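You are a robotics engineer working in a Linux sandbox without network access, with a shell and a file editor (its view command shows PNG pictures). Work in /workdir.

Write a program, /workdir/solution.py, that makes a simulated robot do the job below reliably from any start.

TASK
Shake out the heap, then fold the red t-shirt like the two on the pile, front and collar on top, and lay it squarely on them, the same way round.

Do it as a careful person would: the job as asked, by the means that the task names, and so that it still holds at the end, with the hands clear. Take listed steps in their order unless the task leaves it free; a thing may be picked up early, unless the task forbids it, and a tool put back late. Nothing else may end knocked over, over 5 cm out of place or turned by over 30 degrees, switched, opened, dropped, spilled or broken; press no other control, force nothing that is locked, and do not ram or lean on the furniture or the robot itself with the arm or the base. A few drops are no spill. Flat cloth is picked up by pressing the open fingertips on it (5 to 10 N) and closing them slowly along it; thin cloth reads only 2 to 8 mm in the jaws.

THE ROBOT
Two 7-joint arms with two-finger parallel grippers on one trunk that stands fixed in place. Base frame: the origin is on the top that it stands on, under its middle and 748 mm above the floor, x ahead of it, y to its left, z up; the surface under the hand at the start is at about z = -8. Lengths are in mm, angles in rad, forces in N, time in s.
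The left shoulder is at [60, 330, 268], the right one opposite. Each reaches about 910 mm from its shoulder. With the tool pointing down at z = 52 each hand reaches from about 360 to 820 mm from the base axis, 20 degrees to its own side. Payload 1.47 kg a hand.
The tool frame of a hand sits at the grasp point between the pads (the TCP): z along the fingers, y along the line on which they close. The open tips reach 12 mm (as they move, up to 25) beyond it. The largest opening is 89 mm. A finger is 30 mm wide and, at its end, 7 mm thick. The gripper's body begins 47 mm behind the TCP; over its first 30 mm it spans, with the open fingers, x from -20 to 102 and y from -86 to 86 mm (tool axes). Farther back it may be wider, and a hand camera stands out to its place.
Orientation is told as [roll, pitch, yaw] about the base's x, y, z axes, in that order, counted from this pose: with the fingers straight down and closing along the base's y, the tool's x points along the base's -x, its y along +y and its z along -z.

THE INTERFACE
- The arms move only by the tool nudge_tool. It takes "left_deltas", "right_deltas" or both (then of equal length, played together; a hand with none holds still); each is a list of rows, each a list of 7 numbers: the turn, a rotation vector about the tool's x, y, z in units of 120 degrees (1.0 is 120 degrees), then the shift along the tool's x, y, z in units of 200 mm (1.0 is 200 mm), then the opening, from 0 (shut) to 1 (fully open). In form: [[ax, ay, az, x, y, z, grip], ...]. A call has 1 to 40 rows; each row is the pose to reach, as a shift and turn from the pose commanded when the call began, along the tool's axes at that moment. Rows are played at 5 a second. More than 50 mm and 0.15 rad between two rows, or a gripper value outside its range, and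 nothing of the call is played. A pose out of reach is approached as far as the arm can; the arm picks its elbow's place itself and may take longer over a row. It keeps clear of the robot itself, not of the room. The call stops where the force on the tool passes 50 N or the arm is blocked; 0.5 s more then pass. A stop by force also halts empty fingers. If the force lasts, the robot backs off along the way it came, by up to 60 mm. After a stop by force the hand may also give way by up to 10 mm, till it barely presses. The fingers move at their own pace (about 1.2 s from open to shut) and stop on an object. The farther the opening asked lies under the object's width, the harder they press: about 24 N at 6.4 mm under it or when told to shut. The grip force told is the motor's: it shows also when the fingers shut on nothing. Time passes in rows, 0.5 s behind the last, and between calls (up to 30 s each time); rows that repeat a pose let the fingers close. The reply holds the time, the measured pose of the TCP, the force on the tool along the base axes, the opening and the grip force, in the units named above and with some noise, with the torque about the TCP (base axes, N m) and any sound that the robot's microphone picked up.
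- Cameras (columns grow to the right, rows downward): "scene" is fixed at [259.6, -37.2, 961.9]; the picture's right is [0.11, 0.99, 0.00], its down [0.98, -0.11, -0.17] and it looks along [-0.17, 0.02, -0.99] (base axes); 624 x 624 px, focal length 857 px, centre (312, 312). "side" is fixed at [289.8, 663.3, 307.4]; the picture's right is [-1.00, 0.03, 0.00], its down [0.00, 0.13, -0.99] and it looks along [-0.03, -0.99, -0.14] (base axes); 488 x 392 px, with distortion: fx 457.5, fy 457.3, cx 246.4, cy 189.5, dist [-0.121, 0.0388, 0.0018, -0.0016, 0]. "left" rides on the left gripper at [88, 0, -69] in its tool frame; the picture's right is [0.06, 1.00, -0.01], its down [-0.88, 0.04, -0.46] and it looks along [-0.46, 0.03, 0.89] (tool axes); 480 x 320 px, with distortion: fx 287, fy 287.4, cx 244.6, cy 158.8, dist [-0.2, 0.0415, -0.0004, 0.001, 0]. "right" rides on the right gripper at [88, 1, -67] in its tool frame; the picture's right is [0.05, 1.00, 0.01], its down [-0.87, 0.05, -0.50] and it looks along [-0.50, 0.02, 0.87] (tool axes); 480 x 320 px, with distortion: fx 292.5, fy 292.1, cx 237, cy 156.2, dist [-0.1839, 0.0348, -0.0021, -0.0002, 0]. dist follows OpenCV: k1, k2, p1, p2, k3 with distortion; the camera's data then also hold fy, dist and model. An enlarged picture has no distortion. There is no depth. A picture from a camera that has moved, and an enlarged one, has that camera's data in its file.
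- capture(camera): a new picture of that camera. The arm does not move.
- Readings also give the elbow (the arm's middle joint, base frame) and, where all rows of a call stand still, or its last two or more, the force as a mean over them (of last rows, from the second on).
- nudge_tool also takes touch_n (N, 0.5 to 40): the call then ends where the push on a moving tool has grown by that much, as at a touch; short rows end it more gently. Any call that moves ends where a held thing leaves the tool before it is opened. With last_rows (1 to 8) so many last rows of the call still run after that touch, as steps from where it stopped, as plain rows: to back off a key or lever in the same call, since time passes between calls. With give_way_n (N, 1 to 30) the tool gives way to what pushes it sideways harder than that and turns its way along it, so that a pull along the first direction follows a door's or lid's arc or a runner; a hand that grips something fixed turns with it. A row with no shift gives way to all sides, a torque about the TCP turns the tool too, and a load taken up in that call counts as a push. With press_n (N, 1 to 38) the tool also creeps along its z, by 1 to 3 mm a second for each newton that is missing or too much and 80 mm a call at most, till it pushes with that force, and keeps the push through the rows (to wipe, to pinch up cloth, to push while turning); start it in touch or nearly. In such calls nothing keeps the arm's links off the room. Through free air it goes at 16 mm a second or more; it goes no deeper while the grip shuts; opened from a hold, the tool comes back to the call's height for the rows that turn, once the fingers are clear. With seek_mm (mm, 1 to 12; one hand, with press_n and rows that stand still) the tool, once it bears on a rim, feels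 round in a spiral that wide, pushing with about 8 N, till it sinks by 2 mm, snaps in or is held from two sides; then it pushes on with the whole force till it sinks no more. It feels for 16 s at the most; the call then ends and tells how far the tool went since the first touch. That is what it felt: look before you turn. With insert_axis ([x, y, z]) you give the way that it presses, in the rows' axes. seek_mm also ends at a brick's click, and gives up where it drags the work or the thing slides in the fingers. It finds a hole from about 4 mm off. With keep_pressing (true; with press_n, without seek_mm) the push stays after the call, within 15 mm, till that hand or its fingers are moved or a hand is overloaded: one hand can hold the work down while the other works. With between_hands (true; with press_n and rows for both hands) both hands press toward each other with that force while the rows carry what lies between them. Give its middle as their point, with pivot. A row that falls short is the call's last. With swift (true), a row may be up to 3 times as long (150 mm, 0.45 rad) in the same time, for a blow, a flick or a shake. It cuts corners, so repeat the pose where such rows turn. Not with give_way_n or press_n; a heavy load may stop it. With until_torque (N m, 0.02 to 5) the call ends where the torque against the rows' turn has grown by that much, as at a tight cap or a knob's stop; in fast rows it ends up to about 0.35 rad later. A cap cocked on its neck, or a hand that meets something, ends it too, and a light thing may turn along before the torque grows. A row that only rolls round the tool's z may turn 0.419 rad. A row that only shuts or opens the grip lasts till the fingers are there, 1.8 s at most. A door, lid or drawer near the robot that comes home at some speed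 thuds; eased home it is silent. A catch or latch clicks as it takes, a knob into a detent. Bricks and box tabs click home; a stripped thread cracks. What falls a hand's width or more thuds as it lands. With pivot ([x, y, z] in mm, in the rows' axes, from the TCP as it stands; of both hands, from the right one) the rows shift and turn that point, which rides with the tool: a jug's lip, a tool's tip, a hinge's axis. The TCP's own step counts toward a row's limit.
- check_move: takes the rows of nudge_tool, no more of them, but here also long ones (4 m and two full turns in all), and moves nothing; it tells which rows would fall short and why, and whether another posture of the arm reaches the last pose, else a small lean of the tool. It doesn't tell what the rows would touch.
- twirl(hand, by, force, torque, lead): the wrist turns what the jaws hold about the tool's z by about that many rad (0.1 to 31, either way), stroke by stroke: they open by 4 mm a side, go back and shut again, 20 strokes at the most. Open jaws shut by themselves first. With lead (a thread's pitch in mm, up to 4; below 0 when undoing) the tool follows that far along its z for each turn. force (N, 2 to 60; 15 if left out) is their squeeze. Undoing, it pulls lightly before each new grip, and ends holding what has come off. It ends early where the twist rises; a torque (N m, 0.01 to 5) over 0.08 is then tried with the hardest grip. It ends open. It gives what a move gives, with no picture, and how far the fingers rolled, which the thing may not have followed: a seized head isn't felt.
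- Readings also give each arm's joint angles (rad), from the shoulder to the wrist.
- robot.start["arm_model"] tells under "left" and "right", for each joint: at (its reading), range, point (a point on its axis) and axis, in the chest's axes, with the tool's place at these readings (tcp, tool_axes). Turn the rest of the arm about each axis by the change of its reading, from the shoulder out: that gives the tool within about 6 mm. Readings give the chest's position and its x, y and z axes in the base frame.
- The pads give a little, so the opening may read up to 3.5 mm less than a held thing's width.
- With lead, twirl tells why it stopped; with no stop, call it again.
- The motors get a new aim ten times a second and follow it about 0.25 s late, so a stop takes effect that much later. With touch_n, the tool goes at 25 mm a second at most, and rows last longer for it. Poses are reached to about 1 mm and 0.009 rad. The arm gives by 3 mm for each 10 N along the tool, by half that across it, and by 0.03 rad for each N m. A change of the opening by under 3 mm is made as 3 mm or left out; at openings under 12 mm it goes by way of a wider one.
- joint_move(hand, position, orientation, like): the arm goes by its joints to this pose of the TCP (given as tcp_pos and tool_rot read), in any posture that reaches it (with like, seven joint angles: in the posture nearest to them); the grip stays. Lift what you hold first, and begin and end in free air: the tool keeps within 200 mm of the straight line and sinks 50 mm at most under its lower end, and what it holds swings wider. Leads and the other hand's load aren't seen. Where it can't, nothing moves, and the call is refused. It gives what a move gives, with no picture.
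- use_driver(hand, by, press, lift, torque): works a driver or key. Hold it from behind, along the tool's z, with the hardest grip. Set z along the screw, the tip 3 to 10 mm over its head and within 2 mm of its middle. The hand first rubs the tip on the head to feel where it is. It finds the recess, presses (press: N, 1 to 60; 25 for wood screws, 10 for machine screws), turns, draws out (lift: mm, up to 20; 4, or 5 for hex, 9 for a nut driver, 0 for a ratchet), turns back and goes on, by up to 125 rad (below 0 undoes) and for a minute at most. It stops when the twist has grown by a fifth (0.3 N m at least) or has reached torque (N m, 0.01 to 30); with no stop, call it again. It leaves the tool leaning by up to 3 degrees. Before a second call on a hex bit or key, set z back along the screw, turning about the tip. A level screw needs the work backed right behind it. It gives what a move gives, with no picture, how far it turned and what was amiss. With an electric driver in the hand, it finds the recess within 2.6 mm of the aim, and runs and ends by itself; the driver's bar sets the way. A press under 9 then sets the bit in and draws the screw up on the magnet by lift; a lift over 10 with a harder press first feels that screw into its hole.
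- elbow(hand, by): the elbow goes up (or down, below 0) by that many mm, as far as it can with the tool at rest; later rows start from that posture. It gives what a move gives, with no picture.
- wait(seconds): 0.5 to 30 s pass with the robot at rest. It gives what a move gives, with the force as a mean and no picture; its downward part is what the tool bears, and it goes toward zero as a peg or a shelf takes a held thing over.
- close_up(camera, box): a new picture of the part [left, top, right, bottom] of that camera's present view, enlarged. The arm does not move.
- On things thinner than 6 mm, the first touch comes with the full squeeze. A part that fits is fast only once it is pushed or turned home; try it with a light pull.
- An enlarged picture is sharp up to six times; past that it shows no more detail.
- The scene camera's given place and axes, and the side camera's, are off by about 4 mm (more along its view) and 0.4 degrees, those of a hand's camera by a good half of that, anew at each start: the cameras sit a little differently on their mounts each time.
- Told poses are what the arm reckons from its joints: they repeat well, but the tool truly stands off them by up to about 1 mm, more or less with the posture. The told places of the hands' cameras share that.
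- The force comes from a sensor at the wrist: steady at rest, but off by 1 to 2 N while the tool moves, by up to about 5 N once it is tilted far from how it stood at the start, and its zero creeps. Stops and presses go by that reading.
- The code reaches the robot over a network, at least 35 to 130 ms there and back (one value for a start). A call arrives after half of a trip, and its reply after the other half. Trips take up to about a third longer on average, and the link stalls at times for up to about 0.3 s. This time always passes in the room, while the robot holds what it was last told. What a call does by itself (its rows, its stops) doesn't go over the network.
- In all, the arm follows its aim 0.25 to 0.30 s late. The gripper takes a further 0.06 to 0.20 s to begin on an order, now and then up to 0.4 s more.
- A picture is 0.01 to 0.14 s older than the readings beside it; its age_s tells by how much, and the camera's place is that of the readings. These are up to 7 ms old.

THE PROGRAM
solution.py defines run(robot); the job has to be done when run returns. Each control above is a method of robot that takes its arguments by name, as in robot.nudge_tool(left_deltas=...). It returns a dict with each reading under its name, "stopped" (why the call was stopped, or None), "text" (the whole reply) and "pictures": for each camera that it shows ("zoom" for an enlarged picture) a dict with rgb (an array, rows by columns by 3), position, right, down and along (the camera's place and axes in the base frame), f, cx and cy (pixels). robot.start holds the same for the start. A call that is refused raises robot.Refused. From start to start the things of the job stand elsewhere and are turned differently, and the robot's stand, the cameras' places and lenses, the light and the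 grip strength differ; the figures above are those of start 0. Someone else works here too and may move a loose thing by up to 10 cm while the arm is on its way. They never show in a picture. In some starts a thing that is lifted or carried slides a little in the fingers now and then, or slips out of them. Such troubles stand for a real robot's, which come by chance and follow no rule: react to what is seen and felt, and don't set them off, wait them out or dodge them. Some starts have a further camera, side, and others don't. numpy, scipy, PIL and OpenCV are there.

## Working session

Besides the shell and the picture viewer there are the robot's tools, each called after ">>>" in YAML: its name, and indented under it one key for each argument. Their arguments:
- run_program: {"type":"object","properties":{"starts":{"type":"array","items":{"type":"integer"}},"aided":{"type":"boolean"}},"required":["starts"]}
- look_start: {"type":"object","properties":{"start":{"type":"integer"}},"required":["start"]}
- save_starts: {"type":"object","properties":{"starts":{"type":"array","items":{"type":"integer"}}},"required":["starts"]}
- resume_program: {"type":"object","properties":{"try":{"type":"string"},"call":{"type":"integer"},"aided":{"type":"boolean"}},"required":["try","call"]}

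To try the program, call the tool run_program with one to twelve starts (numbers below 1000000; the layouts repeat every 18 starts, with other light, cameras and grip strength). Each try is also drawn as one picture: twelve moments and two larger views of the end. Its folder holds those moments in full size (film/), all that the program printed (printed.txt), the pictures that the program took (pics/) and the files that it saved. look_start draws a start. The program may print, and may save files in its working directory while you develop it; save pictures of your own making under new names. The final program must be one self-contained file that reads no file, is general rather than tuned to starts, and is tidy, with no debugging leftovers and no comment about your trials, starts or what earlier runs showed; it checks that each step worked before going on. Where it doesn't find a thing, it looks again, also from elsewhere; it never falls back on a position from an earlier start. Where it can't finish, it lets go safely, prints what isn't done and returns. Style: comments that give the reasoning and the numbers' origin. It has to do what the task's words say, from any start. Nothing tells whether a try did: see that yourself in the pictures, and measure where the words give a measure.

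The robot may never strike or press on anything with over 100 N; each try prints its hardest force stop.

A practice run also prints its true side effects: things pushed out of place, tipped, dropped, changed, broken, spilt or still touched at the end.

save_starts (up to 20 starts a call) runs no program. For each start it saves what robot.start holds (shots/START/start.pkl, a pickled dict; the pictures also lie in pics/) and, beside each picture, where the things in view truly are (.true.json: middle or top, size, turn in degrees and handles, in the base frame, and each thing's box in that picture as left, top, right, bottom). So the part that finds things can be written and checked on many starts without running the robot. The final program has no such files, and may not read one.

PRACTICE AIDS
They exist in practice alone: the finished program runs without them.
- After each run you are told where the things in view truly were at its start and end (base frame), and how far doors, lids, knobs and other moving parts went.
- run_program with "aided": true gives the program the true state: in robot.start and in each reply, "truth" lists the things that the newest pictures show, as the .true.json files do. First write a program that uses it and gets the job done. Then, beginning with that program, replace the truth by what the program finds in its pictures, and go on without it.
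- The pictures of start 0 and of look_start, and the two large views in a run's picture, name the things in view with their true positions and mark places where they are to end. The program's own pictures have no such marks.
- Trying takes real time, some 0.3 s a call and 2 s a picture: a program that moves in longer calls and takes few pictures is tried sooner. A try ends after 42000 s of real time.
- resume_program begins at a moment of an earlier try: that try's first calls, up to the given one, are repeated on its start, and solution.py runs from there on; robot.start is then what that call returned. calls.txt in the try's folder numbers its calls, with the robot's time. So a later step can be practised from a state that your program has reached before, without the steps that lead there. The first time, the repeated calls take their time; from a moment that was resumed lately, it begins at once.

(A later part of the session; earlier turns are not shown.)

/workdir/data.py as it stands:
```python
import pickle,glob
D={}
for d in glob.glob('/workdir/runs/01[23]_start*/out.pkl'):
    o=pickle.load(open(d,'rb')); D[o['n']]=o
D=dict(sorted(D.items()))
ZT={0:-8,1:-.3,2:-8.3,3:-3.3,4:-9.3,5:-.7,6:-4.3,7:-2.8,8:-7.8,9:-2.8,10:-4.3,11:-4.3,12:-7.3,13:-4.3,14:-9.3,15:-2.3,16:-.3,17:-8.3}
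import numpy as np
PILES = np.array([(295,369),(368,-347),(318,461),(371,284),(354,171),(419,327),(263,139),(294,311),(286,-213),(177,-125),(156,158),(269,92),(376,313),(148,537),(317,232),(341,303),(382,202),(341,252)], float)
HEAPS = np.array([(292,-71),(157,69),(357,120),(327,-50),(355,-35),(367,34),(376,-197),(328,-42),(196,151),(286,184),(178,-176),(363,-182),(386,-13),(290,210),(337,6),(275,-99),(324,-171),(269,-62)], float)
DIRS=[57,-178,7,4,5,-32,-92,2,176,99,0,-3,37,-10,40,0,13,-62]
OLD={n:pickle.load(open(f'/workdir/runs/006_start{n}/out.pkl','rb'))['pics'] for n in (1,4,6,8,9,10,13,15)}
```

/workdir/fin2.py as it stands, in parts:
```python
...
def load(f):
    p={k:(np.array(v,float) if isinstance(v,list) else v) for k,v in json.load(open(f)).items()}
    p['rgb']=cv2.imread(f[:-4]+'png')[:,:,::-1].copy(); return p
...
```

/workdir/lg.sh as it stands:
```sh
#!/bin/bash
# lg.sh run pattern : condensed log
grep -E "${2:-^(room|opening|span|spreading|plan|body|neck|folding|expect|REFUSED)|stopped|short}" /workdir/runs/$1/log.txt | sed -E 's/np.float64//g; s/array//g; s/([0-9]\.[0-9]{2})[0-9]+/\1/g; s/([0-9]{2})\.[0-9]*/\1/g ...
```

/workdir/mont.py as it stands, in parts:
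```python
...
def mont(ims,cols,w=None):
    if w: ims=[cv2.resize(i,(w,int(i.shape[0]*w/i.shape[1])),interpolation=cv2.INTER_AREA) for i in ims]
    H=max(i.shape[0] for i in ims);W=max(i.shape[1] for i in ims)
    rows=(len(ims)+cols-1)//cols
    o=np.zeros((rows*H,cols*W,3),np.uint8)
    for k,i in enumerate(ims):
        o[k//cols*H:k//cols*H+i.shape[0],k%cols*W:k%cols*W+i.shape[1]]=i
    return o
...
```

```bash
cd /workdir && cat src/d_plan.py
```

```text
# ---------------------------------------------------------------- planning the handling
# Limp cloth stays flat only between two hands, so every step is a pair of Grips and a pair of
# tracks: pinch, carry, let go.

class Grip:
    """A pinch across an edge: one fingertip lands `gap` outside it, the other `bite` inside.
    The outer one does the travelling, so the cloth farther in stays where it is."""

    def __init__(self, edge, out, bite, gap):
        self.out, self.jaw, self.opening = out, angle_of(out), bite + gap
        self.middle = edge + out * (gap - bite) / 2
        self.held = edge - out * (bite - 3)

    def press(self, z, tilt=0.0):
        return Station(self.middle, z, self.jaw, self.opening, pressing=True, tilt=tilt)


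def edge_grip(outline, inside, out, bite, gap=8.0):
    """The Grip on the edge that lies along `out` from a place, be that edge ragged or aslant."""
    reach = outline.reach(inside + np.outer([-10, 0, 10], left_of(out)), out)
    spread = min(reach.max() - reach[1], 12)
    return Grip(inside + (reach[1] + spread) * out, out, bite + spread, gap)


def end_grips(body, overs, bite, gap=8.0):
    return [edge_grip(body.outline, body.at(60.0, over), -body.up, bite, gap) for over in overs]


def hem_grips(body):
    return end_grips(body, np.array([1, -1]) * (body.width / 2 - 17), 24)


Tip = collections.namedtuple("Tip", "place out bluntness")      # a square corner's bluntness is 0.25


def find_tips(outline, room):
    """The Tips of an outline, but for those on the pile: a pinch would take the yellow shirt along."""
    hull = cv2.convexHull(outline.edge.astype(np.float32))
    cloth = outline.grid.place(np.argwhere(outline.mask))
    tips = []
    for tip in cv2.approxPolyDP(hull, 4, True)[:, 0].astype(float):
        near = cloth[norm(cloth - tip) < 35]
        if room.off_pile(near.mean(0)) > 20:
            tips.append(Tip(tip, unit(tip - near.mean(0)), max(len(near) * outline.grid.cell ** 2 / (PI * 35 ** 2), 0.25)))
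    return tips


def tip_pairs(tips, body, ends, width, chance):
    """Pairs of tips, most promising first: the aim is a hold by both sleeves, which squares the
    whole shirt. If its `body` is made out, they are the tips that stand out at its top. In a heap,
    sharp tips far apart are likely to be corners. Once it has hung from two `ends` (the newer one
    first), the tip that hung lowest is sure to be one; with one of those ends it should span the
    hem, or the sleeves, which are 1.5 times as wide. Some `chance` keeps this from going in circles."""
    def merit(a, b):
        if body:
            return dot(a - b, body.across) + 0.5 * dot(a + b, body.up) + chance.uniform(0, 15)
        if ends is None:
            return norm(a - b)
        depth = abs(dot(a - ends[0], left_of(unit(ends[1] - ends[0]))))
        misfit = abs(norm(a - b) - np.array([0.95, 1.42]) * width).min()      # a pinched end stays rumpled
        return 2 * depth - (np.maximum(norm(ends - b), 50) + (0, 20)).min() - min(misfit, 80) + chance.uniform(0, 30)

    pairs = (itertools.combinations if ends is None and not body else itertools.permutations)(tips, 2)
    return sorted(((a, b) for a, b in pairs if norm(a.place - b.place) > 150),
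                  key=lambda pair: 200 * sum(tip.bluntness for tip in pair) - merit(*(tip.place for tip in pair)))


def tip_grips(pair, bite):
    """Ways (handicap, Grips) to pinch two tips. Aslant, a hand can lean away from the trunk."""
    return [(15 * abs(np.array(slants)).sum(), [Grip(tip, heading(angle_of(out) + slant), bite, 0)
                                                for (tip, out, _), slant in zip(pair, slants)])
            for slants in itertools.product((0, 0.5, -0.5), repeat=2)]


TAUT, SINKING, HALF_DOWN, LETTING_GO = -9, -7, -5, -3       # Stations of a track, counted from its end


def letting_go(xy, z, jaw, way, lean, sweep, rise):
    """The pinched edge stands up between the fingers. They open while moving on along `way`, so
    that the trailing one tips it over. Meanwhile they `rise` only enough to clear cloth ahead."""
    opening = 42
    return [Station(xy, z, jaw, 0, lean * way), Station(xy + sweep * way, z + rise, jaw, opening, lean * way),
            Station(xy + 1.25 * sweep * way, z + 55, jaw, opening, lean * way)]


def turning(places, heights, jaw, turn):
    """Stations on which two held points, given at its start and end, make a level turn as one."""
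    start, end = np.array(places)
    half = (start[0] - start[1]) / 2
    shares = np.linspace(0, 1, 2 + int(max(abs(turn) / 0.7, norm(end - start).max() / 220)))
    return [[Station((1 - k) * start.mean(0) + k * end.mean(0) + side * norm(half) * heading(angle_of(half) + k * turn),
                     np.interp(k, [0, 1], heights), jaw[index] + k * turn) for k in shares]
            for index, side in enumerate((1, -1))]


def fold_track(grip, target, way, z, thickness, rise, sweep=40.0, pull=0.0):
    """Turn an edge over, if need be after pulling the whole shirt the other way. The arc is 3/4
    as high as a half circle, which leaves the flap slack, so that it does not drag the rest; the
    hand tips over with it."""
    start, travel, jaw = grip.held - pull * way, target - grip.held, grip.jaw + wrap(angle_of(-way) - grip.jaw)
    pulling = [Station(place, z + 14, grip.jaw) for place in (grip.held, start)] if pull else []
    arc = [Station(start + travel * (1 - np.cos(a)) / 2, z + thickness * a / PI + 0.375 * norm(travel) * np.sin(a),
                   np.interp(a, [0, 0.6 * PI], [grip.jaw, jaw]), lean=0.5 * way * a / PI)
           for a in np.linspace(0, PI, 6)[1:-1]]
    return [grip.press(z), *pulling, *arc, *letting_go(start + travel, z + thickness, jaw, way, 0.5, sweep, rise)]


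def strip_widths(room):
    """At the hem and at the shoulders. The flaps open by some 2 mm each while the packet hangs,
    so the strip is folded that much narrower than the pile; its hem end, which will lie
    underneath and spread, more so."""
    return room.pile.width - np.array([13.0, 5.0])


def near_side(up):
    return -1 if left_of(up)[0] > 0 else 1


def first_crease(body, side, room):
    """How far off the body's axis it is to lie, at the hem and at the shoulders, for hem and
    collar to be in the strip's middle. The light, open shirt follows the hands by 3 mm."""
    return strip_widths(room) / 2 + 3 + [0, 0.85 * side * collar_middle(body)]


def second_crease(body, side, room):
    along = np.linspace(0.08, 0.85, 24) * body.length
    level, slope, _ = fit_line(along, body.outline.reach(body.at(along), -side * body.across))
    return strip_widths(room) - level - slope * along[[0, -1]]


def side_folds(body, side, crease, room, pull=0.0):
    """Ways to fold one side in, sleeve and all. A hand that takes its corner aslant can lean
    another way, and so reach farther, but it twists the flap."""
    out = side * body.across
    shoulder = np.clip(body.top(side * (body.width / 2 + 19)) - 14, 0.76 * body.length, 0.86 * body.length)
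    lowers = [(handicap, edge_grip(body.outline, body.corners[side] + 20 * (body.up - out),
                                   heading(slant) @ [out, -body.up], 24 / heading(slant).max()))
              for slant, handicap in ((0, 0), (0.7, 22), (1.2, 110))]
    uppers = [(0, edge_grip(body.outline, body.at(shoulder), out, 32)),
              (40, edge_grip(body.outline, body.at(shoulder - 22), out, 32)),
              (90, edge_grip(body.outline, body.at(shoulder - 15, side * (body.width / 2 - 12)), unit(out + body.up), 32))]
    ways = []
    for pair in itertools.product(lowers, uppers):
        handicaps, grips = zip(*pair)
        targets = [g.held - 2 * (dot(g.held - body.hem, out) - line - 1) * out for g, line in zip(grips, crease)]
        # The hand at the shoulder has to clear the other sleeve.
        tracks = [fold_track(grip, target, -out, room.level, 11, rise, pull=pull)
                  for grip, target, rise in zip(grips, targets, (7, 16))]
        ways.append((sum(handicaps), (grips, tracks)))
    return ways


def hem_folds(body, room):
    """Ways to fold the strip in half, hem to collar. The turn of this pack takes up 12 mm. The
    collar's half is left 11 mm short, since the pinch that lifts the packet rolls the fold on."""
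    reach = 2 * (body.length - room.pile.length + 11) - 12
    grips = end_grips(body, np.array([1, -1]) * (body.width / 2 - 25), 28)
    targets = [g.held + body.up * (reach - 2 * dot(g.held - body.hem, body.up)) for g in grips]
    return [(40 - sweep, (grips, [fold_track(grip, target, body.up, room.level + 2, 18, 14, sweep)
                                  for grip, target in zip(grips, targets)])) for sweep in (40, 22)]


def laying(held, jaws, span, hang, tail, way, turn, room, doubt=0.0):
    """Tracks that take a hanging shirt from two places and lay it down along `way`, its lowest
    part at `tail`. The hands sink as fast as they advance, so that the cloth is neither dragged
    nor slack. It is expected to `hang` so far, or up to `doubt` farther."""
    half = np.outer([1, -1], heading(angle_of(held[0] - held[1]) + turn)) * span / 2
    z, top = room.level, room.pile_top + hang + doubt
    tracks = turning([held, tail - (25 + 0.4 * doubt) * way + half], [top + 25, top], jaws, turn)
    for jaw, track, end in zip(np.add(jaws, turn), tracks, tail + half):
        track += [Station(end + along * way, z + up, jaw)
                  for along, up in ((10, hang), (45, hang - 25), (hang / 2 + 15, hang / 2), (hang - 15, 24))]
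        track += letting_go(end + (hang + 3) * way, z + 6, jaw, way, 0.0, 36, 2)
    return tracks


def lay_tracks(grips, span, hang, tail, way, turn, room, doubt=0.0, pinch_at=None):
    """Lift the shirt clear by two Grips, turn it over the middle of its new place, draw the
    hands `span` apart there, and lay it down."""
    held, jaws = np.array([g.held for g in grips]), np.array([g.jaw for g in grips])
    half = np.outer([0.5, -0.5], heading(angle_of(held[0] - held[1]) + turn))
    middle = tail + way * hang / 2
    # Rise over the cloth, not over its edge, lest it be swept across the bench.
    inward = -np.mean([g.out for g in grips], 0) * hang / 2
    aloft = held + ((inward + middle - held.mean(0)) / 2 if pinch_at is None else inward)
    low, top = room.level if pinch_at is None else pinch_at, room.pile_top + hang + doubt + 25
    turns = turning([aloft, middle + half * norm(held[0] - held[1])], [top, top], jaws, turn)
    lays = laying(middle + half * span, jaws + turn, span, hang, tail, way, 0.0, room, doubt)
    return [[grip.press(low), Station(grip.held + 0.25 * inward, low + 0.3 * hang, grip.jaw),
             *swing, lay[0], *lay[SINKING - 1:]] for grip, swing, lay in zip(grips, turns, lays)]


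Stacking = collections.namedtuple("Stacking", "room overs cut shift sweep")


def stacking_tracks(stacking, jaw):
    """Lay the packet, which hangs from its fold with the collar down, on the pile from the
    collar's end. Where there is no room for that, the start is cut short or the whole is
    shifted. Some 30 mm of the packet's length are up between the fingers."""
    room, overs, cut, shift, sweep = stacking
    pile, z = room.pile, room.pile_top
    hang, end = pile.length - 10, 41 + shift
    path = [(hang - 12, hang + 32), (hang - 34, hang - 4), (hang - 78, hang - 36), (0.35 * hang, 0.45 * hang), (16, 33)]
    tracks = []
    for over in overs:
        tracks.append([Station(pile.at(end + min(along, hang - 12 - cut * (1 + 0.15 * k)), over), z + up, jaw)
                       for k, (along, up) in enumerate(path)]
                      + letting_go(pile.at(end, over), z + 13, jaw, -pile.up, 0.5, sweep, 16))
    return tracks


def best_cost(tracks, room, begun=None):
    return next(plan_tracks(tracks, room, begun))[0]


def cheapest(options, *costs, usual=0.0, seconds=4.0):
    """Of (handicap, option) pairs, the (total, option) with the least handicap plus costs. Costs
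    are worked out one by one, always for the option that leads. With each that is still unknown
    taken to be `usual`, a good option is followed up before all others have been begun. After
    `seconds` of computing that guess rises, so that an awkward option will do; after thrice that
    time it soars, so that the search ends even if all options are bad."""
    totals, done = np.array([handicap for handicap, _ in options], float), np.zeros(len(options), int)
    begun = time.thread_time()
    while True:
        late = (time.thread_time() - begun) / seconds
        guess = usual + min(late ** 8, AWKWARD) + (late / 3) ** 8
        k = (totals + guess * (len(costs) - done)).argmin()
        if done[k] == len(costs):
            return totals[k], options[k][1]
        totals[k] += costs[done[k]](options[k][1])
        done[k] += 1


def easiest(ways, room, stations=None):
    """The (cost, (grips, tracks)) of the best way to do a step, judged by its first `stations`."""
    return cheapest(ways, lambda way: best_cost([track[:stations] for track in way[1]], room))


def stackings(room):
    """Ways (handicap, Stacking) to lay a packet on the pile, the best first."""
    wide = room.pile.width / 2 - 28
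    return [((a + b) / 3 + excess(cut, 7) + abs(shift) + (40 - sweep) / 3,
             Stacking(room, (wide - a, b - wide), cut, shift, sweep))
            for a, b, cut, shift, sweep in itertools.product((0, 18), (0, 18), (0, 14, 28), (0, 8, -8), (40, 30, 20))]


def stacking_cost(stacking):
    return best_cost(stacking_tracks(stacking, angle_of(stacking.room.pile.up)), stacking.room)


def carry(packet, stacking):
    """Lift the face-down packet by its fold and lay it down the other way, which turns it over.
    Gives the cost, the Grips and the tracks."""
    room = stacking.room
    overs = np.array(stacking.overs) - (2, -2)     # so that the fold is drawn taut
    grips = end_grips(packet, -overs, 31, 12)
    held, jaw = np.array([g.held for g in grips]), grips[0].jaw
    turn = wrap(angle_of(room.pile.up) - jaw)
    ends = stacking_tracks(stacking, jaw + turn)
    start, z = [track[0].pose[:2] for track in ends], ends[0][0].pose[2]
    hang = room.pile.length - 10
    middles = turning([held + 0.55 * hang * packet.up, start], [z, z], [jaw, jaw], turn)
    # The hands tilt, so that the outer fingertip is on the bench while the inner one is on the packet.
    tracks = [[g.press(room.level, 0.42), Station(g.held + 0.12 * hang * packet.up, room.level + 0.3 * hang, jaw),
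               *middle[:-1], *end] for g, middle, end in zip(grips, middles, ends)]
    return best_cost(tracks, room), grips, tracks


# Half outlines, in lengths and half widths, and the mm that each point wants to keep from other
# things: 25 for fingertips, less where cloth only lies.
SHIRT_SHAPE = np.array([[0, 0.3, 25], [0, 1, 25], [0.2, 1, 10], [0.4, 1, 10], [0.62, 1, 10], [0.68, 1.33, -10],
                        [0.83, 1.18, 20], [0.9, 0.9, 10], [0.95, 0.56, 15], [1, 0.3, 15], [1, 0, 15]])
OBLONG = np.array([[0, 0, 25], [0, 1, 25], [0.5, 1, 25], [1, 1, 25], [1, 0, 25]])


def figure(shape, hem, up, width, length):
    both = np.vstack([shape, shape[::-1] * [1, -1, 1]])[:, :2] * [length, width / 2]
    return np.asarray(hem)[..., None, :] + both @ np.array([up, left_of(up)])


def crowding(shape, hem, up, width, length, room):
    """What it costs to lay a figure there. Cloth clings to cloth and snags on loose things, so
    these and the pile count the most."""
    rim = figure(shape, hem, up, width, length)
    inside = (rim[..., ::2, :] + rim.mean(-2, keepdims=True)) / 2
    fine = np.linspace(rim, np.roll(rim, 1, -2), 4, endpoint=False)
    nearest, on_feet = (off(fine).min((0, -1)) for off in (room.off_things, off_feet))
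    wanted = np.r_[shape[:, 2], shape[::-1, 2]]
    return (excess(wanted - room.margin(rim), 7).sum(-1) + excess(25 - room.margin(inside), 7).sum(-1)
            + excess(35 - room.off_pile(rim), 3.5).sum(-1) + excess(25 - nearest, 1.4) + excess(-8 - on_feet, 2))


def off_centre(places):
    """How far places lie from where both arms work best: 1 at the rim of that oval."""
    return norm((places - (360, 0)) / (70, 200))


def free_places(shape, width, length, room, handicap):
    """Ways (handicap, (hem, up)) to lay a figure on the bench. Of places within 25 mm of each
    other only the best is kept."""
    middles = Grid((380, 0), (160, 340), 10.0).places().reshape(-1, 2)
    options = []
    for up in heading(np.radians(np.arange(0, 360, 10))):
        hems = middles - up * length / 2
        costs = crowding(shape, hems, up, width, length, room) + off_centre(middles) ** 2 + handicap(up)
        for _ in range(20):
            best = costs.argmin()
            options.append((costs[best], (hems[best], up)))
            costs[norm(hems - hems[best]) < 25] = np.inf
    return options


def plan_shifting(body, turns, margin, *costs):
    """The cheapest (cost, (by, turn)) of moving folded cloth over the bench, within a `margin`."""
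    shifts, options = Grid((0, 0), 300, 20.0).places().reshape(-1, 2), []
    for turn in turns:
        handicaps = norm(shifts) / 3 + 40 * abs(turn)
        for k in (0.25, 0.5, 0.75, 1):
            up = heading(angle_of(body.up) + k * turn)
            rims = figure(OBLONG, body.outline.middle + k * shifts - up * body.length / 2, up, body.width, body.length)
            handicaps = handicaps + excess(20 * k - margin(rims), 4).sum(-1)
        options += [(cost, (by, turn)) for cost, by in zip(handicaps, shifts) if cost < UNSAFE or not by.any()]
    return cheapest(options, *costs, usual=15, seconds=20)


def sliding(packet, by, turn, room):
    """The Stations on which two pressed fingertips shift and turn the packet, which is some 18 mm
    thick. They bear ahead of its middle, since it is too limp to be pushed."""
    return [Station(packet.outline.middle + k * by + 45 * heading(angle_of(by) + (k - 0.5) * turn), room.level + 28,
                    angle_of(by) + PI / 2 + (k - 0.5) * turn, 85, pressing=True) for k in (0, 0.5, 1)]


def plan_sliding(packet, stacking):
    """The (cost, (by, turn)) that brings the packet to where it can be carried from."""
    room = stacking.room
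    return plan_shifting(packet, np.linspace(-1.2, 1.2, 9), room.margin,
                         lambda way: single_handed(sliding(packet, *way, room), room)[0],
                         lambda way: carry(packet.moved(*way), stacking)[0])


def pushing(pile, by, room):
    """The Nudges that push the pile by its lowest shirt, in line with its middle, and back off.
    The other shirts ride on that one."""
    way = unit(by)
    out = min((pile.up, -pile.up, pile.across, -pile.across), key=lambda side: dot(side, way))
    edge = pile.outline.middle - pile.outline.reach(pile.outline.middle, -way) * way + 2 * out
    return [Nudge(edge + share * by + off * out, room.level + 3 + up, out) for share, off, up in (
        (0, 35, 20), (0, 35, 0), (0, 0, 0), (0.33, 0, 0), (0.67, 0, 0), (1, 0, 0), (1, 35, 0), (1, 45, 80))]


def plan_fetching(room, packet_middle=(-999, 0)):
    """Where the pile has to be for both hands to work on it with ease, which is mostly where it
    lies. Gives the shift to there and the Stacking."""
    def margin(places):         # the packet is under 300 mm across
        return np.minimum(room.grid.read(room.margins, places, -99), norm(places - packet_middle) - 150)

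    def push_cost(pile, by):        # pushed aslant, it would turn
        nudges, slant = pushing(pile, by, room), abs(wrap(angle_of(by) - angle_of(pile.up), PI / 2))
        return (single_handed(nudges, room.with_pile(None))[0] + excess(slant - 0.2, 0.03)
                + excess(50 - off_feet(np.array([nudge.pose[:2] for nudge in nudges])).min(), 0.5))

    def moved(by):
        return stackings(room.with_pile(room.pile.moved(by)))

    cost, stacking = cheapest(stackings(room), stacking_cost, seconds=8)
    say('stacking', cost, stacking[1:])  #D
    if cost > AWKWARD / 2:
        # Cramped hands would crease the packet, so their cost counts thrice.
        least, (by, _) = plan_shifting(room.pile, [0.0], margin, lambda way: push_cost(room.pile, way[0]),
                                       lambda way: 3 * stacking_cost(moved(way[0])[0][1]),
                                       lambda way: push_cost(room.pile.moved(way[0]), -way[0]))
        say('fetching', least, by)  #D
        if least < min(3 * cost, UNSAFE):
            return by, cheapest(moved(by), stacking_cost)[1]
    if cost > UNSAFE:
        raise Impossible("the pile cannot be reached with both hands")
    return np.zeros(2), stacking


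def pulled(hem, up, pull):
    return hem + pull * near_side(up) * left_of(up), up


def with_pulls(handicap, place, width, length, room):
    """Options (handicap, (hem, up, pull)). The hands cannot work as near to a wall as the shirt
    can lie, but can pull it off by the side that is folded first."""
    return [(handicap + (pull and 25 + pull / 2 + 0.4 * crowding(SHIRT_SHAPE, *pulled(*place, pull), width, length, room)),
             (*place, pull)) for pull in (0, 30, 55, 80)]


def folding_costs(width, length, stacking, room, stations=None, body=None):
    """For each step of folding and stacking, a function that tells what it costs the arms if
    the shirt lies at (hem, up) and is pulled so far. Unless its body is seen, it is sketched."""
    def sketch(hem, up, shape, wide, long):
        end = hem + (length - long) * up
        if body and shape is SHIRT_SHAPE:
            return body.moved(hem - body.hem)
        grid = Grid(hem + up * length / 2, 250, 3.0, up)
        cells = (figure(shape, end, up, wide, long) - grid.origin) @ grid.axes.T / grid.cell
        mask = cv2.fillPoly(np.zeros(grid.shape, np.uint8), [cells[:, ::-1].round().astype(np.int32)], 1)
        return Body(Outline(grid, mask > 0), end, up, wide)

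    def sides(hem, up, which, pull):
        return side_folds(sketch(hem, up, SHIRT_SHAPE, width, length), which * near_side(up), strip / 2, room, pull)

    def cost(ways):
        return easiest(ways, room, stations)[0]

    def carrying(place):        # a packet that lies badly can be slid, but must leave room for the pile
        packet = sketch(*pulled(*place), OBLONG, strip[1], length / 2)
        gap = stacking.room.off_pile(packet.outline.edge).min()
        return min(carry(packet, stacking)[0], EXTRA_STEP) + excess(30 - gap, 3)

    strip = strip_widths(room)
    return [lambda place: cost(sides(*pulled(*place), -1, 0)),
            lambda place: cost(hem_folds(sketch(*pulled(*place), OBLONG, strip[1], length), room)),
            lambda place: cost(sides(*place[:2], 1, place[2])), carrying]


def opening_hang(span, width, length):
    """The wider a shirt is held, the less far it hangs: 2/3 of its length by its sleeves' ends."""
    return length * min(0.66 * 1.3 * width / span, 0.94)


def plan_opening(held, pointing, span, width, length, room, tracks, begun=None):
    """The (cost, tracks) that lay out a shirt which is held by two tips. These are mostly the
    sleeves' ends, so they should point against the pile's collar: the last lay turns the shirt
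    over. Else it is laid the way the tips are `pointing`, so that they do not fold back."""
    def laid(place):
        turn = wrap(angle_of(left_of(place[1])) - angle_of(held[0] - held[1]), PI)
        return tracks(span, hang, *place, turn, room, doubt=30)

    def by_wall(tail, way):         # quick to tell: the hands begin some 40 mm behind the tail
        depth = (tail - 40 * way) @ room.ahead + span / 2 * abs(left_of(way) @ room.ahead)
        return room.walled * excess(depth + 10 - room.depth, 2)

    hang = opening_hang(span, width, length)
    ahead = unit(left_of(held[0] - held[1]))
    ahead *= np.sign(dot(ahead, pointing))
    wide = max(span / width, 1.0) + 0.05
    shape = np.array([[0.1, 0.3, 25], [0.1, 1, 35], [0.4, 1, 20], [0.7, 1.1, 10],
                      [1.08, wide, 25], [1.08, 0.7, 10], [1.08, 0.25, 10]])
    options = free_places(shape, width, hang, room,
                          lambda up: 20 + 20 * dot(up, room.pile.up) + 20 * up[1] ** 2 + 25 * (dot(up, ahead) < 0))
    cost, place = cheapest([(handicap + by_wall(*place), place) for handicap, place in options],
                           lambda place: best_cost(laid(place), room, begun), usual=8)
    say('opening', cost, place, norm(held[0] - held[1]))  #D
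    return cost, laid(place)


def plan_unstacking(packet, room):
    """Grips and tracks that take the packet off the pile again. These level, narrow pinches in
    its thick end do not get down to the yellow shirt."""
    z = room.pile_top + 8
    ways = [(inset + abs(a - b) / 2, end_grips(packet, (packet.width / 2 - a, b - packet.width / 2), inset + 28, 2 - inset))
            for inset in (0, 25, 50) for a, b in ((22, 22), (22, 44), (44, 22))]
    grips = cheapest(ways, lambda pair: best_cost([[grip.press(z)] for grip in pair], room))[1]
    span, hang = norm(grips[0].held - grips[1].held), packet.length - dot(grips[0].held - packet.hem, packet.up)

    def tracks(place):
        turn = wrap(angle_of(place[1]) - grips[0].jaw, PI)
        return lay_tracks(grips, span, hang, *place, turn, room, 2 * (packet.length - hang), z)

    places = free_places(OBLONG, 1.6 * packet.width, 1.3 * packet.length, room, lambda up: 0)
    _, best = cheapest(places, lambda place: best_cost([track[3:] for track in tracks(place)], room), usual=20)
    return grips, tracks(best)


def plan_spreading(grips, flip, width, length, stacking, room, spoilt=()):
    """The (cost, tracks) of laying a shirt, held by its hem, where it can best be folded, and
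    rather not along a way in which it has landed `spoilt`. If the arms cannot turn it that far at
    once, it is turned as far as they can."""
    def handicap(up):
        return 8 + 8 * dot(up, room.pile.up) + 10 * up[1] ** 2 + 50 * sum(norm(up - way) < 0.1 for way in spoilt)

    def tracks(hem, up):
        turn = wrap(angle_of(up if flip else -up) - grips[0].jaw)
        span = norm(grips[0].held - grips[1].held) + 10         # taut, so that the hem does not sag
        return lay_tracks(grips, span, length - 20, hem + (length + 5) * up, -up, turn, room)

    def too_far(place):
        return dot(place[1] if flip else -place[1], grips[0].out) < -0.35      # 110 degrees cross the arms

    def moving(place):
        return 0 if too_far(place) else best_cost(tracks(*place[:2]), room)

    def landed(cost, turn, place):      # it lands up to 4 degrees askew and 8 mm off
        hem, up, pull = place
        return min(cost((hem + 8 * room.ahead, heading(angle_of(up) + turn), pull)) / 2, UNSAFE)

    spots = free_places(SHIRT_SHAPE, width, length, room, handicap)
    places = [option for cost, spot in spots
              for option in with_pulls(cost + EXTRA_STEP * too_far(spot), spot, width, length, room)]
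    pinching, (*folding, _) = (folding_costs(width, length, stacking, room, stations) for stations in (1, None))
    askew = [functools.partial(landed, step, turn) for step in folding for turn in (0.07, -0.07)]
    cost, place = cheapest(places, *pinching, lambda place: min(moving(place), EXTRA_STEP), *askew, usual=8, seconds=50)
    say('goal', cost, place)  #D
    if too_far(place) or moving(place) > EXTRA_STEP:
        nearer = [(own + 100 * norm(spot[1] - place[1]), spot) for own, spot in spots if not too_far(spot)]
        cost, place = cost - EXTRA_STEP, cheapest(nearer, moving, usual=8, seconds=10)[1]
        say('spreading', flip, cost, place)  #D
    return cost, tracks(*place[:2])
```

```bash
cd /workdir && ls runs/040_start748 runs/040_start748/pics; cat runs/040_start748/printed.txt | head; ./lg.sh 040_start748 . 160 | head -50; cat mont.py; cat build.sh; cat src/z_dev.py var.py
```

```text
runs/040_start748:
calls.txt
film
film.png
log.txt
pics
pics.pkl
printed.txt
solution.py

runs/040_start748/pics:
000_left.json
000_left.png
000_right.json
000_right.png
000_scene.json
000_scene.png
000_side.json
000_side.png
001_left.json
001_left.png
002_right.json
002_right.png
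006_left.json
006_left.png
007_right.json
007_right.png
012_left.json
012_left.png
016_right.json
016_right.png
020_left.json
020_left.png
The job is not done: the heap and the pile were not both found.
VAR {}
 pic 0 _left capture<__init__<__init__ {}
 pic 1 _right capture<__init__<__init__ {}
 route left [3,6,6,6,9]
[3s t=4.3] swing<swing_round<reach<overviews<get_be | l [265 215 598] F[1.3,0.1,1.0] w88 el[-28 460 521] j7 0.8
 route right [5,6,6,7,9]
[6s t=7.5] swing<swing_round<reach<overviews<get_be | r [ 279 -206 595] F[0.3,0.5,0.0] w88 el[ -35 -465 516] j7 0.8
 pic 2 _left capture<overviews<get_bearings<work {}
 pic 3 _right capture<overviews<get_bearings<work {}
 route left [720,723,723,723,726]
[11s t=12] swing<swing_round<reach<look<overviews<g | l [194 618 518] F[0.8,-0.2,-0.1] w88 el[ 63 303 564] j7 -1.9
 route right [727,730,2276,5519,5522]
[12s t=13] swing<swing_round<reach<look<overviews<g | r [ 198 -124 405] F[0.2,0.3,-0.1] w88 el[ 9 -398 553] j7 -0.0
[13s t=16] swing<swing_round<reach<look<overviews<g | r [ 241 -499 405] F[0.3,0.4,0.0] w88 el[ -5 -274 553] j7 0.0
 pic 4 _left capture<look<overviews<get_bearings<work {}
 route right [3,6,7,7,10]
[21s t=20] swing<swing_round<reach<look<overviews<g | r [ 333 -487 514] F[0.1,0.2,-0.4] w88 el[ 24 -326 564] j7 1.9
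 route left [3,6,6,6,9]
[24s t=23] swing<swing_round<reach<look<overviews<g | l [242 499 405] F[-1.0,-0.3,-0.9] w88 el[ -3 274 553] j7 0.0
 pic 5 _right capture<look<overviews<get_bearings<work {}
 route right [3,6,7,7,10]
[32s t=27] swing<swing_round<reach<look<overviews<g | r [ 242 -500 405] F[0.2,0.3,-0.1] w88 el[ -4 -275 553] j7 0.0
 route left [4,6,6,7,9]
[34s t=30] swing<swing_round<reach<look<overviews<g | l [351 89 518] F[-0.9,-0.4,-1.3] w88 el[ 43 335 565] j7 -1.6
 pic 6 _left capture<look<overviews<get_bearings<work {}
[43s t=33] let_go | l [350 90 578] F[-0.6,-0.5,-1.4] w88 el[ 79 324 565] j7 -1.5 | r [ 242 -499 465] F[-0.1,0.5,-0.2] w88 el[ 12 -291 559] j7 0.0
[44s t=33] withdraw<let_go | l [350 90 578] F[-0.7,-0.5,-1.5] w88 el[ 80 324 565] j7 -1.5 | r [ 242 -500 465] F[0.0,0.3,0.0] w88 el[ 13 -291 559] j7 0.0
END 43
import sys,cv2,numpy as np
def mont(ims,cols,w=None):
    if w: ims=[cv2.resize(i,(w,int(i.shape[0]*w/i.shape[1])),interpolation=cv2.INTER_AREA) for i in ims]
    H=max(i.shape[0] for i in ims);W=max(i.shape[1] for i in ims)
    rows=(len(ims)+cols-1)//cols
    o=np.zeros((rows*H,cols*W,3),np.uint8)
    for k,i in enumerate(ims):
        o[k//cols*H:k//cols*H+i.shape[0],k%cols*W:k%cols*W+i.shape[1]]=i
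    return o
if __name__=='__main__':
    out,cols,w=sys.argv[1],int(sys.argv[2]),int(sys.argv[3])
    ims=[]
    for f in sys.argv[4:]:
        i=cv2.imread(f)
        i=cv2.resize(i,(w,int(i.shape[0]*w/i.shape[1])),interpolation=cv2.INTER_AREA)
        cv2.putText(i,'/'.join(f.split('/')[-3:]).replace('pics/','').replace('.png','')[-28:],(3,12),0,0.4,(255,255,255),1)
        ims.append(i)
    cv2.imwrite(out,mont(ims,cols))
#!/bin/bash
# ./build.sh -> final ; ./build.sh dev [extra.py] -> with log
cd /workdir
(cat src/[a-e]_*.py; echo; echo 'def say(*a): pass'; echo 'tag = say') > parts.py
if [ "$1" = dev ]; then cat src/[a-e]_*.py $2 devlog.py src/z_dev.py > solution.py
else cat src/[a-e]_*.py | grep -v '#D$' > solution.py; fi
python3 -m py_compile solution.py && wc -l solution.py


_run = run
def run(robot):
    global say, tag
    import traceback
    r = Logged(robot); say = r.say
    def tag(t): r.tag = t
    rng = np.random.default_rng(int(abs(sum(robot.start['left_tcp_pos'])) * 10))
    pick = {k: v[rng.integers(len(v))] for k, v in VAR.items()}
    PAR.update(pick); say('VAR', pick)
    try: _run(r)
    except Exception:
        s = traceback.format_exc(); say(s); print(s[-300:])
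    say('END', time.time() - r.t0)
VAR = {}
PAR.update(tries=3, loops=12)
```

```bash
cd /workdir && P=runs/040_start748/pics; python3 mont.py tmp/a.png 3 420 $P/000_scene.png $P/006_left.png $P/007_right.png $P/012_left.png $P/016_right.png $P/020_left.png
```

```text
(no output)
```

View /workdir/tmp/a.png

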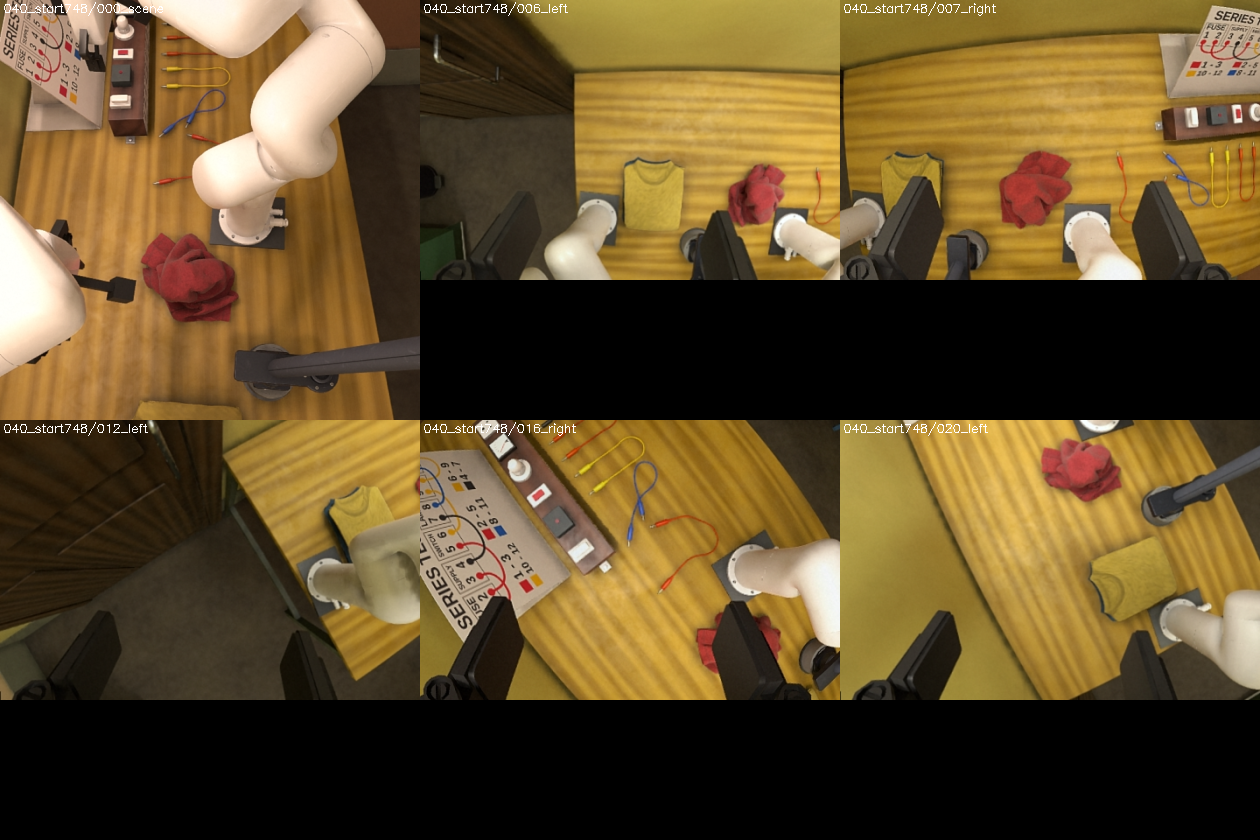

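```bash
cd /workdir && cat runs/040_start724/printed.txt | head -30; grep -n "drift\| pic " runs/040_start724/log.txt | sed -n 1,200p | grep -B3 -A3 "hang" | cut -c1-150; cat collect.py; cat hv.py
```

```text
Trying again: the pile has been moved.
Setback: a fold did not lie as it should.
Starting over: the shirt is not on the pile.
Trying again: something lies under a finger.
Trying again: something lies under a finger.
Trying again: something lies under a finger.
Trying again: something lies under a finger.
Trying again: stopped in row 1 (left hand): the arm was blocked (hand on the other arm); the commanded pose is now the measured one.
Trying again: stopped in row 2 (left hand): the arm was blocked (arm near the other arm); the commanded pose is now the measured one.
Trying again: stopped in row 2 (left hand): the arm was blocked (arm near the other arm); the commanded pose is now the measured one.
Trying again: something lies under a finger.
Trying again: an arm fell short.
Trying again: the shirt has no two tips that can be taken.
Trying again: an arm fell short.
Trying again: stopped in row 2 (left hand): the force on the tool passed its limit at 50 N (the readings are from after the stop) (hand on the other arm); the commanded pose is now the measured one.
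Trying again: stopped in row 1 (left hand): the arm was blocked (hand on the other arm); the commanded pose is now the measured one.
The job is not done: the shirt would not lie flat.
207:drift [ 0. -0.]
208:   pic 36 packet_right capture<finds_moved<pinch<stack<persist< {}
209:drift [-0.  0.]
215:   pic 37 hang_left capture<finds_moved<stack<persist<work {}
216:drift [ 0. -0.]
217:   pic 38 hang_right capture<finds_moved<stack<persist<work {}
218:drift [-12.  21.]
228:   pic 39 pile_left capture<look<pile<see_pile<fetch_pile<st {}
229:   pic 40 pile_leftZ enlarge<pile<see_pile<fetch_pile<stack<p {}
# gather overview / pile pictures of all logged runs -> tmp/ov.pkl
import pickle,glob,numpy as np
from data import D,ZT,PILES,DIRS
out={}
for d in sorted(glob.glob('runs/01[23]_start*')):
    try: o=pickle.load(open(d+'/out.pkl','rb'))
    except Exception: continue
    n=int(d.split('start')[1]); out[n]=dict(ov=[o['survey_left'],o['survey_right']],pile=[o[k] for k in ('pileZ','pile2Z') if k in o])
for d in sorted(glob.glob('runs/01[4-9]_start*')+glob.glob('runs/0[2-9]?_start*')):
    try: P=pickle.load(open(d+'/pics.pkl','rb')); n=int(d.split('start')[1])
    except Exception: continue
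    ov=[p for p in P if 'overviews' in p.get('who','')][:2]
    if len(ov)==2: out[n]=dict(ov=ov,pile=[p for p in P if p['who'].startswith('enlarge<pile<get')])
for v in out.values():
    for p in v['ov']+v['pile']: p.pop('truth',None)
pickle.dump(out,open('tmp/ov.pkl','wb')); print(len(out))
# hv.py RUNGLOBS w cols: half-down views, collar up, with the pile's outline
import sys,pickle,glob,cv2,numpy as np
from parts import *; from mont import mont
w=int(sys.argv[2]); ims=[]
for d in sorted(sum((glob.glob(f'runs/{g}') for g in sys.argv[1].split(',')),[])):
    P=pickle.load(open(d+'/pics.pkl','rb')); t=[l for l in open(d+'/log.txt') if l.startswith('room')][0].replace('[',' ').replace(']',' ').split(); top=float(t[9])
    for p in P:
        if p['who'].startswith('enlarge<pile'): pp=p
        if p['tag'].startswith('half'):
            ray=pp['along']+(240-pp['cx'])/pp['f']*pp['right']+(160-pp['cy'])/pp['f']*pp['down']; mid=(pp['position']+ray*(top-pp['position'][2])/ray[2])[:2]; pile=find_pile(pp,top-8,mid)
            g=Grid(pile.outline.middle+30*pile.up,150,300/(w-1),-pile.up); im=g.view(p,top+14)[0]; im=np.ascontiguousarray(np.clip(im*1.3,0,255).astype(np.uint8)[:,:,::-1])
            cv2.polylines(im,[(((pile.outline.edge-g.origin)@g.axes.T/g.cell)[:,::-1]).round().astype(np.int32)],True,(0,255,0),1)
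            cv2.putText(im,d.split('start')[1]+' '+p['tag'],(3,14),0,.5,(255,255,255),1); ims.append(im)
cv2.imwrite('tmp/a.png',mont(ims,int(sys.argv[3])))
```

```bash
cd /workdir && cat > t60.py <<'E'
import pickle,cv2,numpy as np
from mont import mont
P=pickle.load(open('runs/040_start724/pics.pkl','rb'))
idx=[37,38,40]+[i for i,p in enumerate(P) if i>40 and p['who'].startswith('enlarge<shirt')]
ims=[]
for i in idx[:12]:
    im=np.ascontiguousarray(P[i]['rgb'][:,:,::-1]); cv2.putText(im,f"{i} {P[i]['tag']}",(3,14),0,.5,(255,255,255),1); ims.append(im)
cv2.imwrite('tmp/a.png',mont(ims,4,330))
E
python3 t60.py; ./lg.sh 040_start724 . 175 | sed -n '/hang_right/,$p' | grep -v "route\|swing<\| pic " | head -70
```

```text
drift [-12 21]
[2899s t=314] let_go<persist<work | l [274 -85 30] F[0.6,-1.8,1.8] w7.5 el[169 195 510] j7 2.4 | r [ 295 -205 32] F[-1.0,0.8,3.3] w6.8 el[ 130 -310 557] j7 1.3
[2947s t=316] let_go<persist<work | l [275 -84 96] F[0.7,-0.4,-0.2] w35 el[147 222 531] j7 2.4 | r [ 297 -205 99] F[0.1,0.3,0.0] w36 el[ 73 -330 565] j7 1.4
[2963s t=317] withdraw<let_go<persist<work | l [354 -85 192] F[1.0,-0.7,0.4] w35 el[164 226 527] j7 2.4 | r [ 353 -262 195] F[-0.1,0.2,0.0] w36 el[ 67 -337 566] j7 1.4
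[2964s t=318] open_wide<look<pile<see_pile<fetch_pile< | l [349 -85 192] F[1.0,-0.4,0.3] w88 el[161 228 529] j7 2.4 | r [ 347 -258 195] F[0.1,0.3,-0.5] w88 el[ 62 -338 566] j7
stacking 17 60,-60,0,0,40
expect 172 218 got [ 303 -140] [-0.99 -0.17] 160 164 5.65 4.0
[2993s t=344] let_go<work | l [242 500 465] F[0.7,-0.3,0.7] w88 el[ 12 291 559] j7 0.0 | r [141 -98 454] F[0.2,0.0,-0.2] w88 el[ 51 -368 563] j7 2.3
[2994s t=344] withdraw<let_go<work | l [270 528 466] F[1.2,-0.2,0.9] w88 el[ 41 316 565] j7 0.0 | r [142 -58 454] F[0.1,0.0,-0.3] w88 el[ 54 -328 566] j7 2.4
body None False False
opening 11 [ 524,-170 ],[-1.,0.] 142
tips [[ 283 ,-195],[ 166,-114]]
plan 10 {'left': [[154,-101,-9.25,3.93,-0.0,-0.0,42],[232,37,-3.25,2.97,0.0,0.0,0.0]],'right': [[296,-207,-9.25,3.93,0.11,0.11,42],[232,-377,-3.25,2.96,0.44,-0.08,0.0]]}
 check can<approach<pinch<shake_out<spread<work every row is in reach
[3009s t=358] approach<pinch<shake_out<spread<work | l [ 154 -102 90] F[0.3,-0.6,0.2] w42 el[ 81 243 552] j7 2.2 | r [ 298 -205 91] F[0.0,0.1,0.0] w42 el[ 15 -347 562] j7 -0.3
drift [-0. -0.]
drift [-0. -0.]
[3034s t=360] pinch<shake_out<spread<work | l [ 155 -101 33] F[0.7,-0.4,2.0] w42 el[ 88 207 537] j7 2.2 | r [ 299 -205 35] F[0.2,0.4,2.1] w42 el[ 69 -321 565] j7 -0.2
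[3087s t=361] pinch<shake_out<spread<work stopped in row 1 right hand: the force on the tool changed by as much as was asked; the commanded | l [ 155 -102 28] F[0.7,-0.5,3.4] 
[3132s t=362] let_go<spread<work | l [ 154 -101 86] F[0.4,-0.8,-0.2] w42 el[ 80 243 552] j7 2.1 | r [ 298 -205 88] F[-0.1,0.1,-0.1] w42 el[ 17 -345 562] j7 -0.3
[3147s t=364] withdraw<let_go<spread<work | l [155 -63 184] F[0.6,-0.4,0.2] w42 el[ 59 328 566] j7 2.1 | r [ 379 -204 186] F[0.0,0.2,-0.1] w42 el[ 35 -339 565] j7 -0.4
[3148s t=365] open_wide<look<shirt<see<spread<work | l [155 -62 173] F[0.4,-0.2,0.2] w88 el[ 60 322 566] j7 2.1 | r [ 377 -205 174] F[0.1,0.5,0.1] w88 el[ 38 -337 565] j7 -0.3
body None False False
opening 36 [ 524,-170 ],[-1.,0.] 139
tips [[ 280,-192],[ 165,-113]]
plan 10 {'left': [[152,-101,-9.25,3.97,-0.0,-0.0,42],[232,37,-3.25,3.0,0.0,0.0,0.0]],'right': [[294,-203,-9.25,3.99,0.1,0.11,42],[232,-377,-3.25,3.02,0.45,-0.05,0.0]]}
 check can<approach<pinch<shake_out<spread<work every row is in reach
[3167s t=383] approach<pinch<shake_out<spread<work | l [ 153 -101 89] F[0.6,-0.1,0.1] w42 el[ 82 243 552] j7 2.2 | r [ 297 -202 91] F[0.1,0.2,0.1] w42 el[ 14 -349 562] j7 -0.3
drift [ 0. -0.]
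drift [-0. -0.]
[3193s t=385] pinch<shake_out<spread<work | l [ 162 -109 33] F[0.7,-0.4,0.9] w42 el[ 92 201 534] j7 2.2 | r [ 288 -194 35] F[-0.2,-0.3,4.0] w42 el[ 65 -322 566] j7 -0.2
[3243s t=386] pinch<shake_out<spread<work stopped in row 1 right hand: the force on the tool changed by as much as was asked; the commanded | l [ 162 -110 28] F[0.2,0.1,2.9] w
[3282s t=388] let_go<spread<work | l [ 162 -110 86] F[0.4,-0.5,0.3] w42 el[ 84 234 549] j7 2.2 | r [ 288 -193 90] F[0.2,0.2,0.0] w41 el[ 12 -349 561] j7 -0.3
[3301s t=389] withdraw<let_go<spread<work | l [135 -81 183] F[0.6,-0.3,0.5] w42 el[ 60 312 565] j7 2.2 | r [ 367 -192 186] F[0.2,0.3,0.0] w41 el[ 29 -342 564] j7 -0.4
[3302s t=390] open_wide<look<shirt<see<spread<work | l [135 -82 172] F[0.3,-0.2,0.3] w88 el[ 62 307 565] j7 2.2 | r [ 366 -194 175] F[0.1,0.1,-0.2] w88 el[ 31 -340 564] j7 -0.
body None False False
opening 88 [ 522,-124],[-0.98,-0.17] 139
opening 88 [ 524,-170 ],[-1.,0.] 144
opening 63 [ 524,-170 ],[-1.,0.] 146
tips [[ 279,-107],[ 168,-202]]
plan 62 {'left': [[282,-89,-9.25,2.96,-0.0,0.0,42],[232,37,-3.25,3.82,0.0,0.0,0.0]],'right': [[163,-219,-9.25,2.85,0.43,-0.13,42],[232,-377,-3.25,3.72,0.51,0.03,0.0]]}
 check can<approach<pinch<shake_out<spread<work every row is in reach
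[3353s t=428] approach<pinch<shake_out<spread<work | l [282 -90 90] F[0.6,0.1,0.0] w42 el[120 232 542] j7 0.9 | r [ 173 -224 92] F[0.2,0.3,0.1] w42 el[ -69 -371 533] j7 0.5
drift [-0. 0.]
drift [-0. -0.]
[3368s t=429] pinch<shake_out<spread<work | l [ 279 -114 34] F[0.4,0.5,2.2] w42 el[138 189 518] j7 1.0 | r [ 181 -200 36] F[-0.2,-0.1,0.9] w42 el[ 21 -342 563] j7 0.4
[3416s t=430] pinch<shake_out<spread<work stopped in row 1 right hand: the force on the tool changed by as much as was asked; the commanded | l [ 279 -114 27] F[0.9,0.5,3.7] w
[3456s t=432] let_go<spread<work | l [ 278 -113 86] F[0.4,-0.4,-0.3] w42 el[124 216 535] j7 1.0 | r [ 180 -199 86] F[0.2,0.3,-0.1] w42 el[ -43 -367 545] j7 0.5
[3476s t=433] withdraw<let_go<spread<work | l [278 -34 187] F[-0.2,-0.1,-0.4] w42 el[ 69 310 565] j7 0.8 | r [ 237 -256 186] F[0.1,0.5,-0.1] w42 el[ -61 -359 538] j7 0.4
[3477s t=434] open_wide<look<shirt<see<spread<work | l [278 -34 174] F[0.4,-0.6,0.0] w88 el[ 73 305 564] j7 0.8 | r [ 232 -254 176] F[0.2,0.5,0.1] w88 el[ -62 -360 538] j7 0.4
body None False False
opening 46 [ 542,-104],[-0.98,-0.17] 148
tips [[ 265,-106],[ 154,-205]]
plan 20 {'left': [[277,-92,-9.25,2.46,-0.12,0.09,42],[218,49,-3.25,3.48,-0.14,-0.05,0.0]],'right': [[157,-223,-9.25,3.29,0.45,0.06,42],[291,-360,-3.25,4.3,0.18,0.41,0.0]]}
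 check can<approach<pinch<shake_out<spread<work every row is in reach
[3501s t=455] approach<pinch<shake_out<spread<work | l [275 -91 91] F[0.4,-0.1,0.2] w41 el[103 247 551] j7 0.6 | r [ 168 -222 92] F[0.1,0.3,0.2] w42 el[ -41 -377 544] j7 0.3
drift [-0. 0.]
drift [-0. -0.]
[3511s t=456] pinch<shake_out<spread<work | l [ 259 -110 33] F[8.8,12,1.8] w39 el[122 203 530] j7 0.7 | r [ 157 -195 39] F[-7.7,-11,1.0] w42 el[ 22 -345 563] j7 0.3 right hand
[3532s t=457] pinch<shake_out<spread<work | r [ 157 -195 39] F[-8.1,-11,0.9] w42 el[ 22 -345 563] j7 0.3
[3550s t=458] pinch<shake_out<spread<work stopped in row 1 left hand: the arm was blocked hand on the other arm; the commanded pose is now | l [ 259 -110 33] F[1.8,1.1,1.3] w4
[3578s t=459] let_go<spread<work | l [ 259 -110 92] F[1.8,0.8,-0.3] w41 el[104 239 548] j7 0.6 | r [ 157 -196 99] F[-1.1,-0.6,0.0] w42 el[ -42 -383 543] j7 0.3
[3580s t=461] withdraw<let_go<spread<work | l [258 -31 187] F[0.7,-0.1,0.0] w41 el[ 46 345 565] j7 0.4 | r [ 214 -252 192] F[0.3,0.3,-0.2] w42 el[ -62 -379 535] j7 0.2
[3581s t=462] open_wide<look<shirt<see<spread<work | l [260 -32 176] F[0.4,0.0,0.5] w88 el[ 50 339 565] j7 0.5 | r [ 209 -252 183] F[0.0,0.3,-0.1] w88 el[ -64 -380 534] j7 0.2
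body None False False
opening 47 [ 542,-104],[-0.98,-0.17] 147
tips [[ 266,-109],[ 153,-204]]
plan 20 {'left': [[277,-95,-9.25,2.44,-0.0,0.0,42],[218,49,-3.25,3.49,0.0,0.0,0.0]],'right': [[154,-222,-9.25,3.19,0.45,0.02,42],[291,-360,-3.25,4.24,0.21,0.4,0.0]]}
 check can<approach<pinch<shake_out<spread<work every row is in reach
[3604s t=483] approach<pinch<shake_out<spread<work | l [278 -95 89] F[0.6,-0.4,-0.4] w41 el[121 229 541] j7 0.4 | r [ 164 -222 92] F[0.1,0.4,-0.2] w42 el[ -52 -380 539] j7 0.3
```

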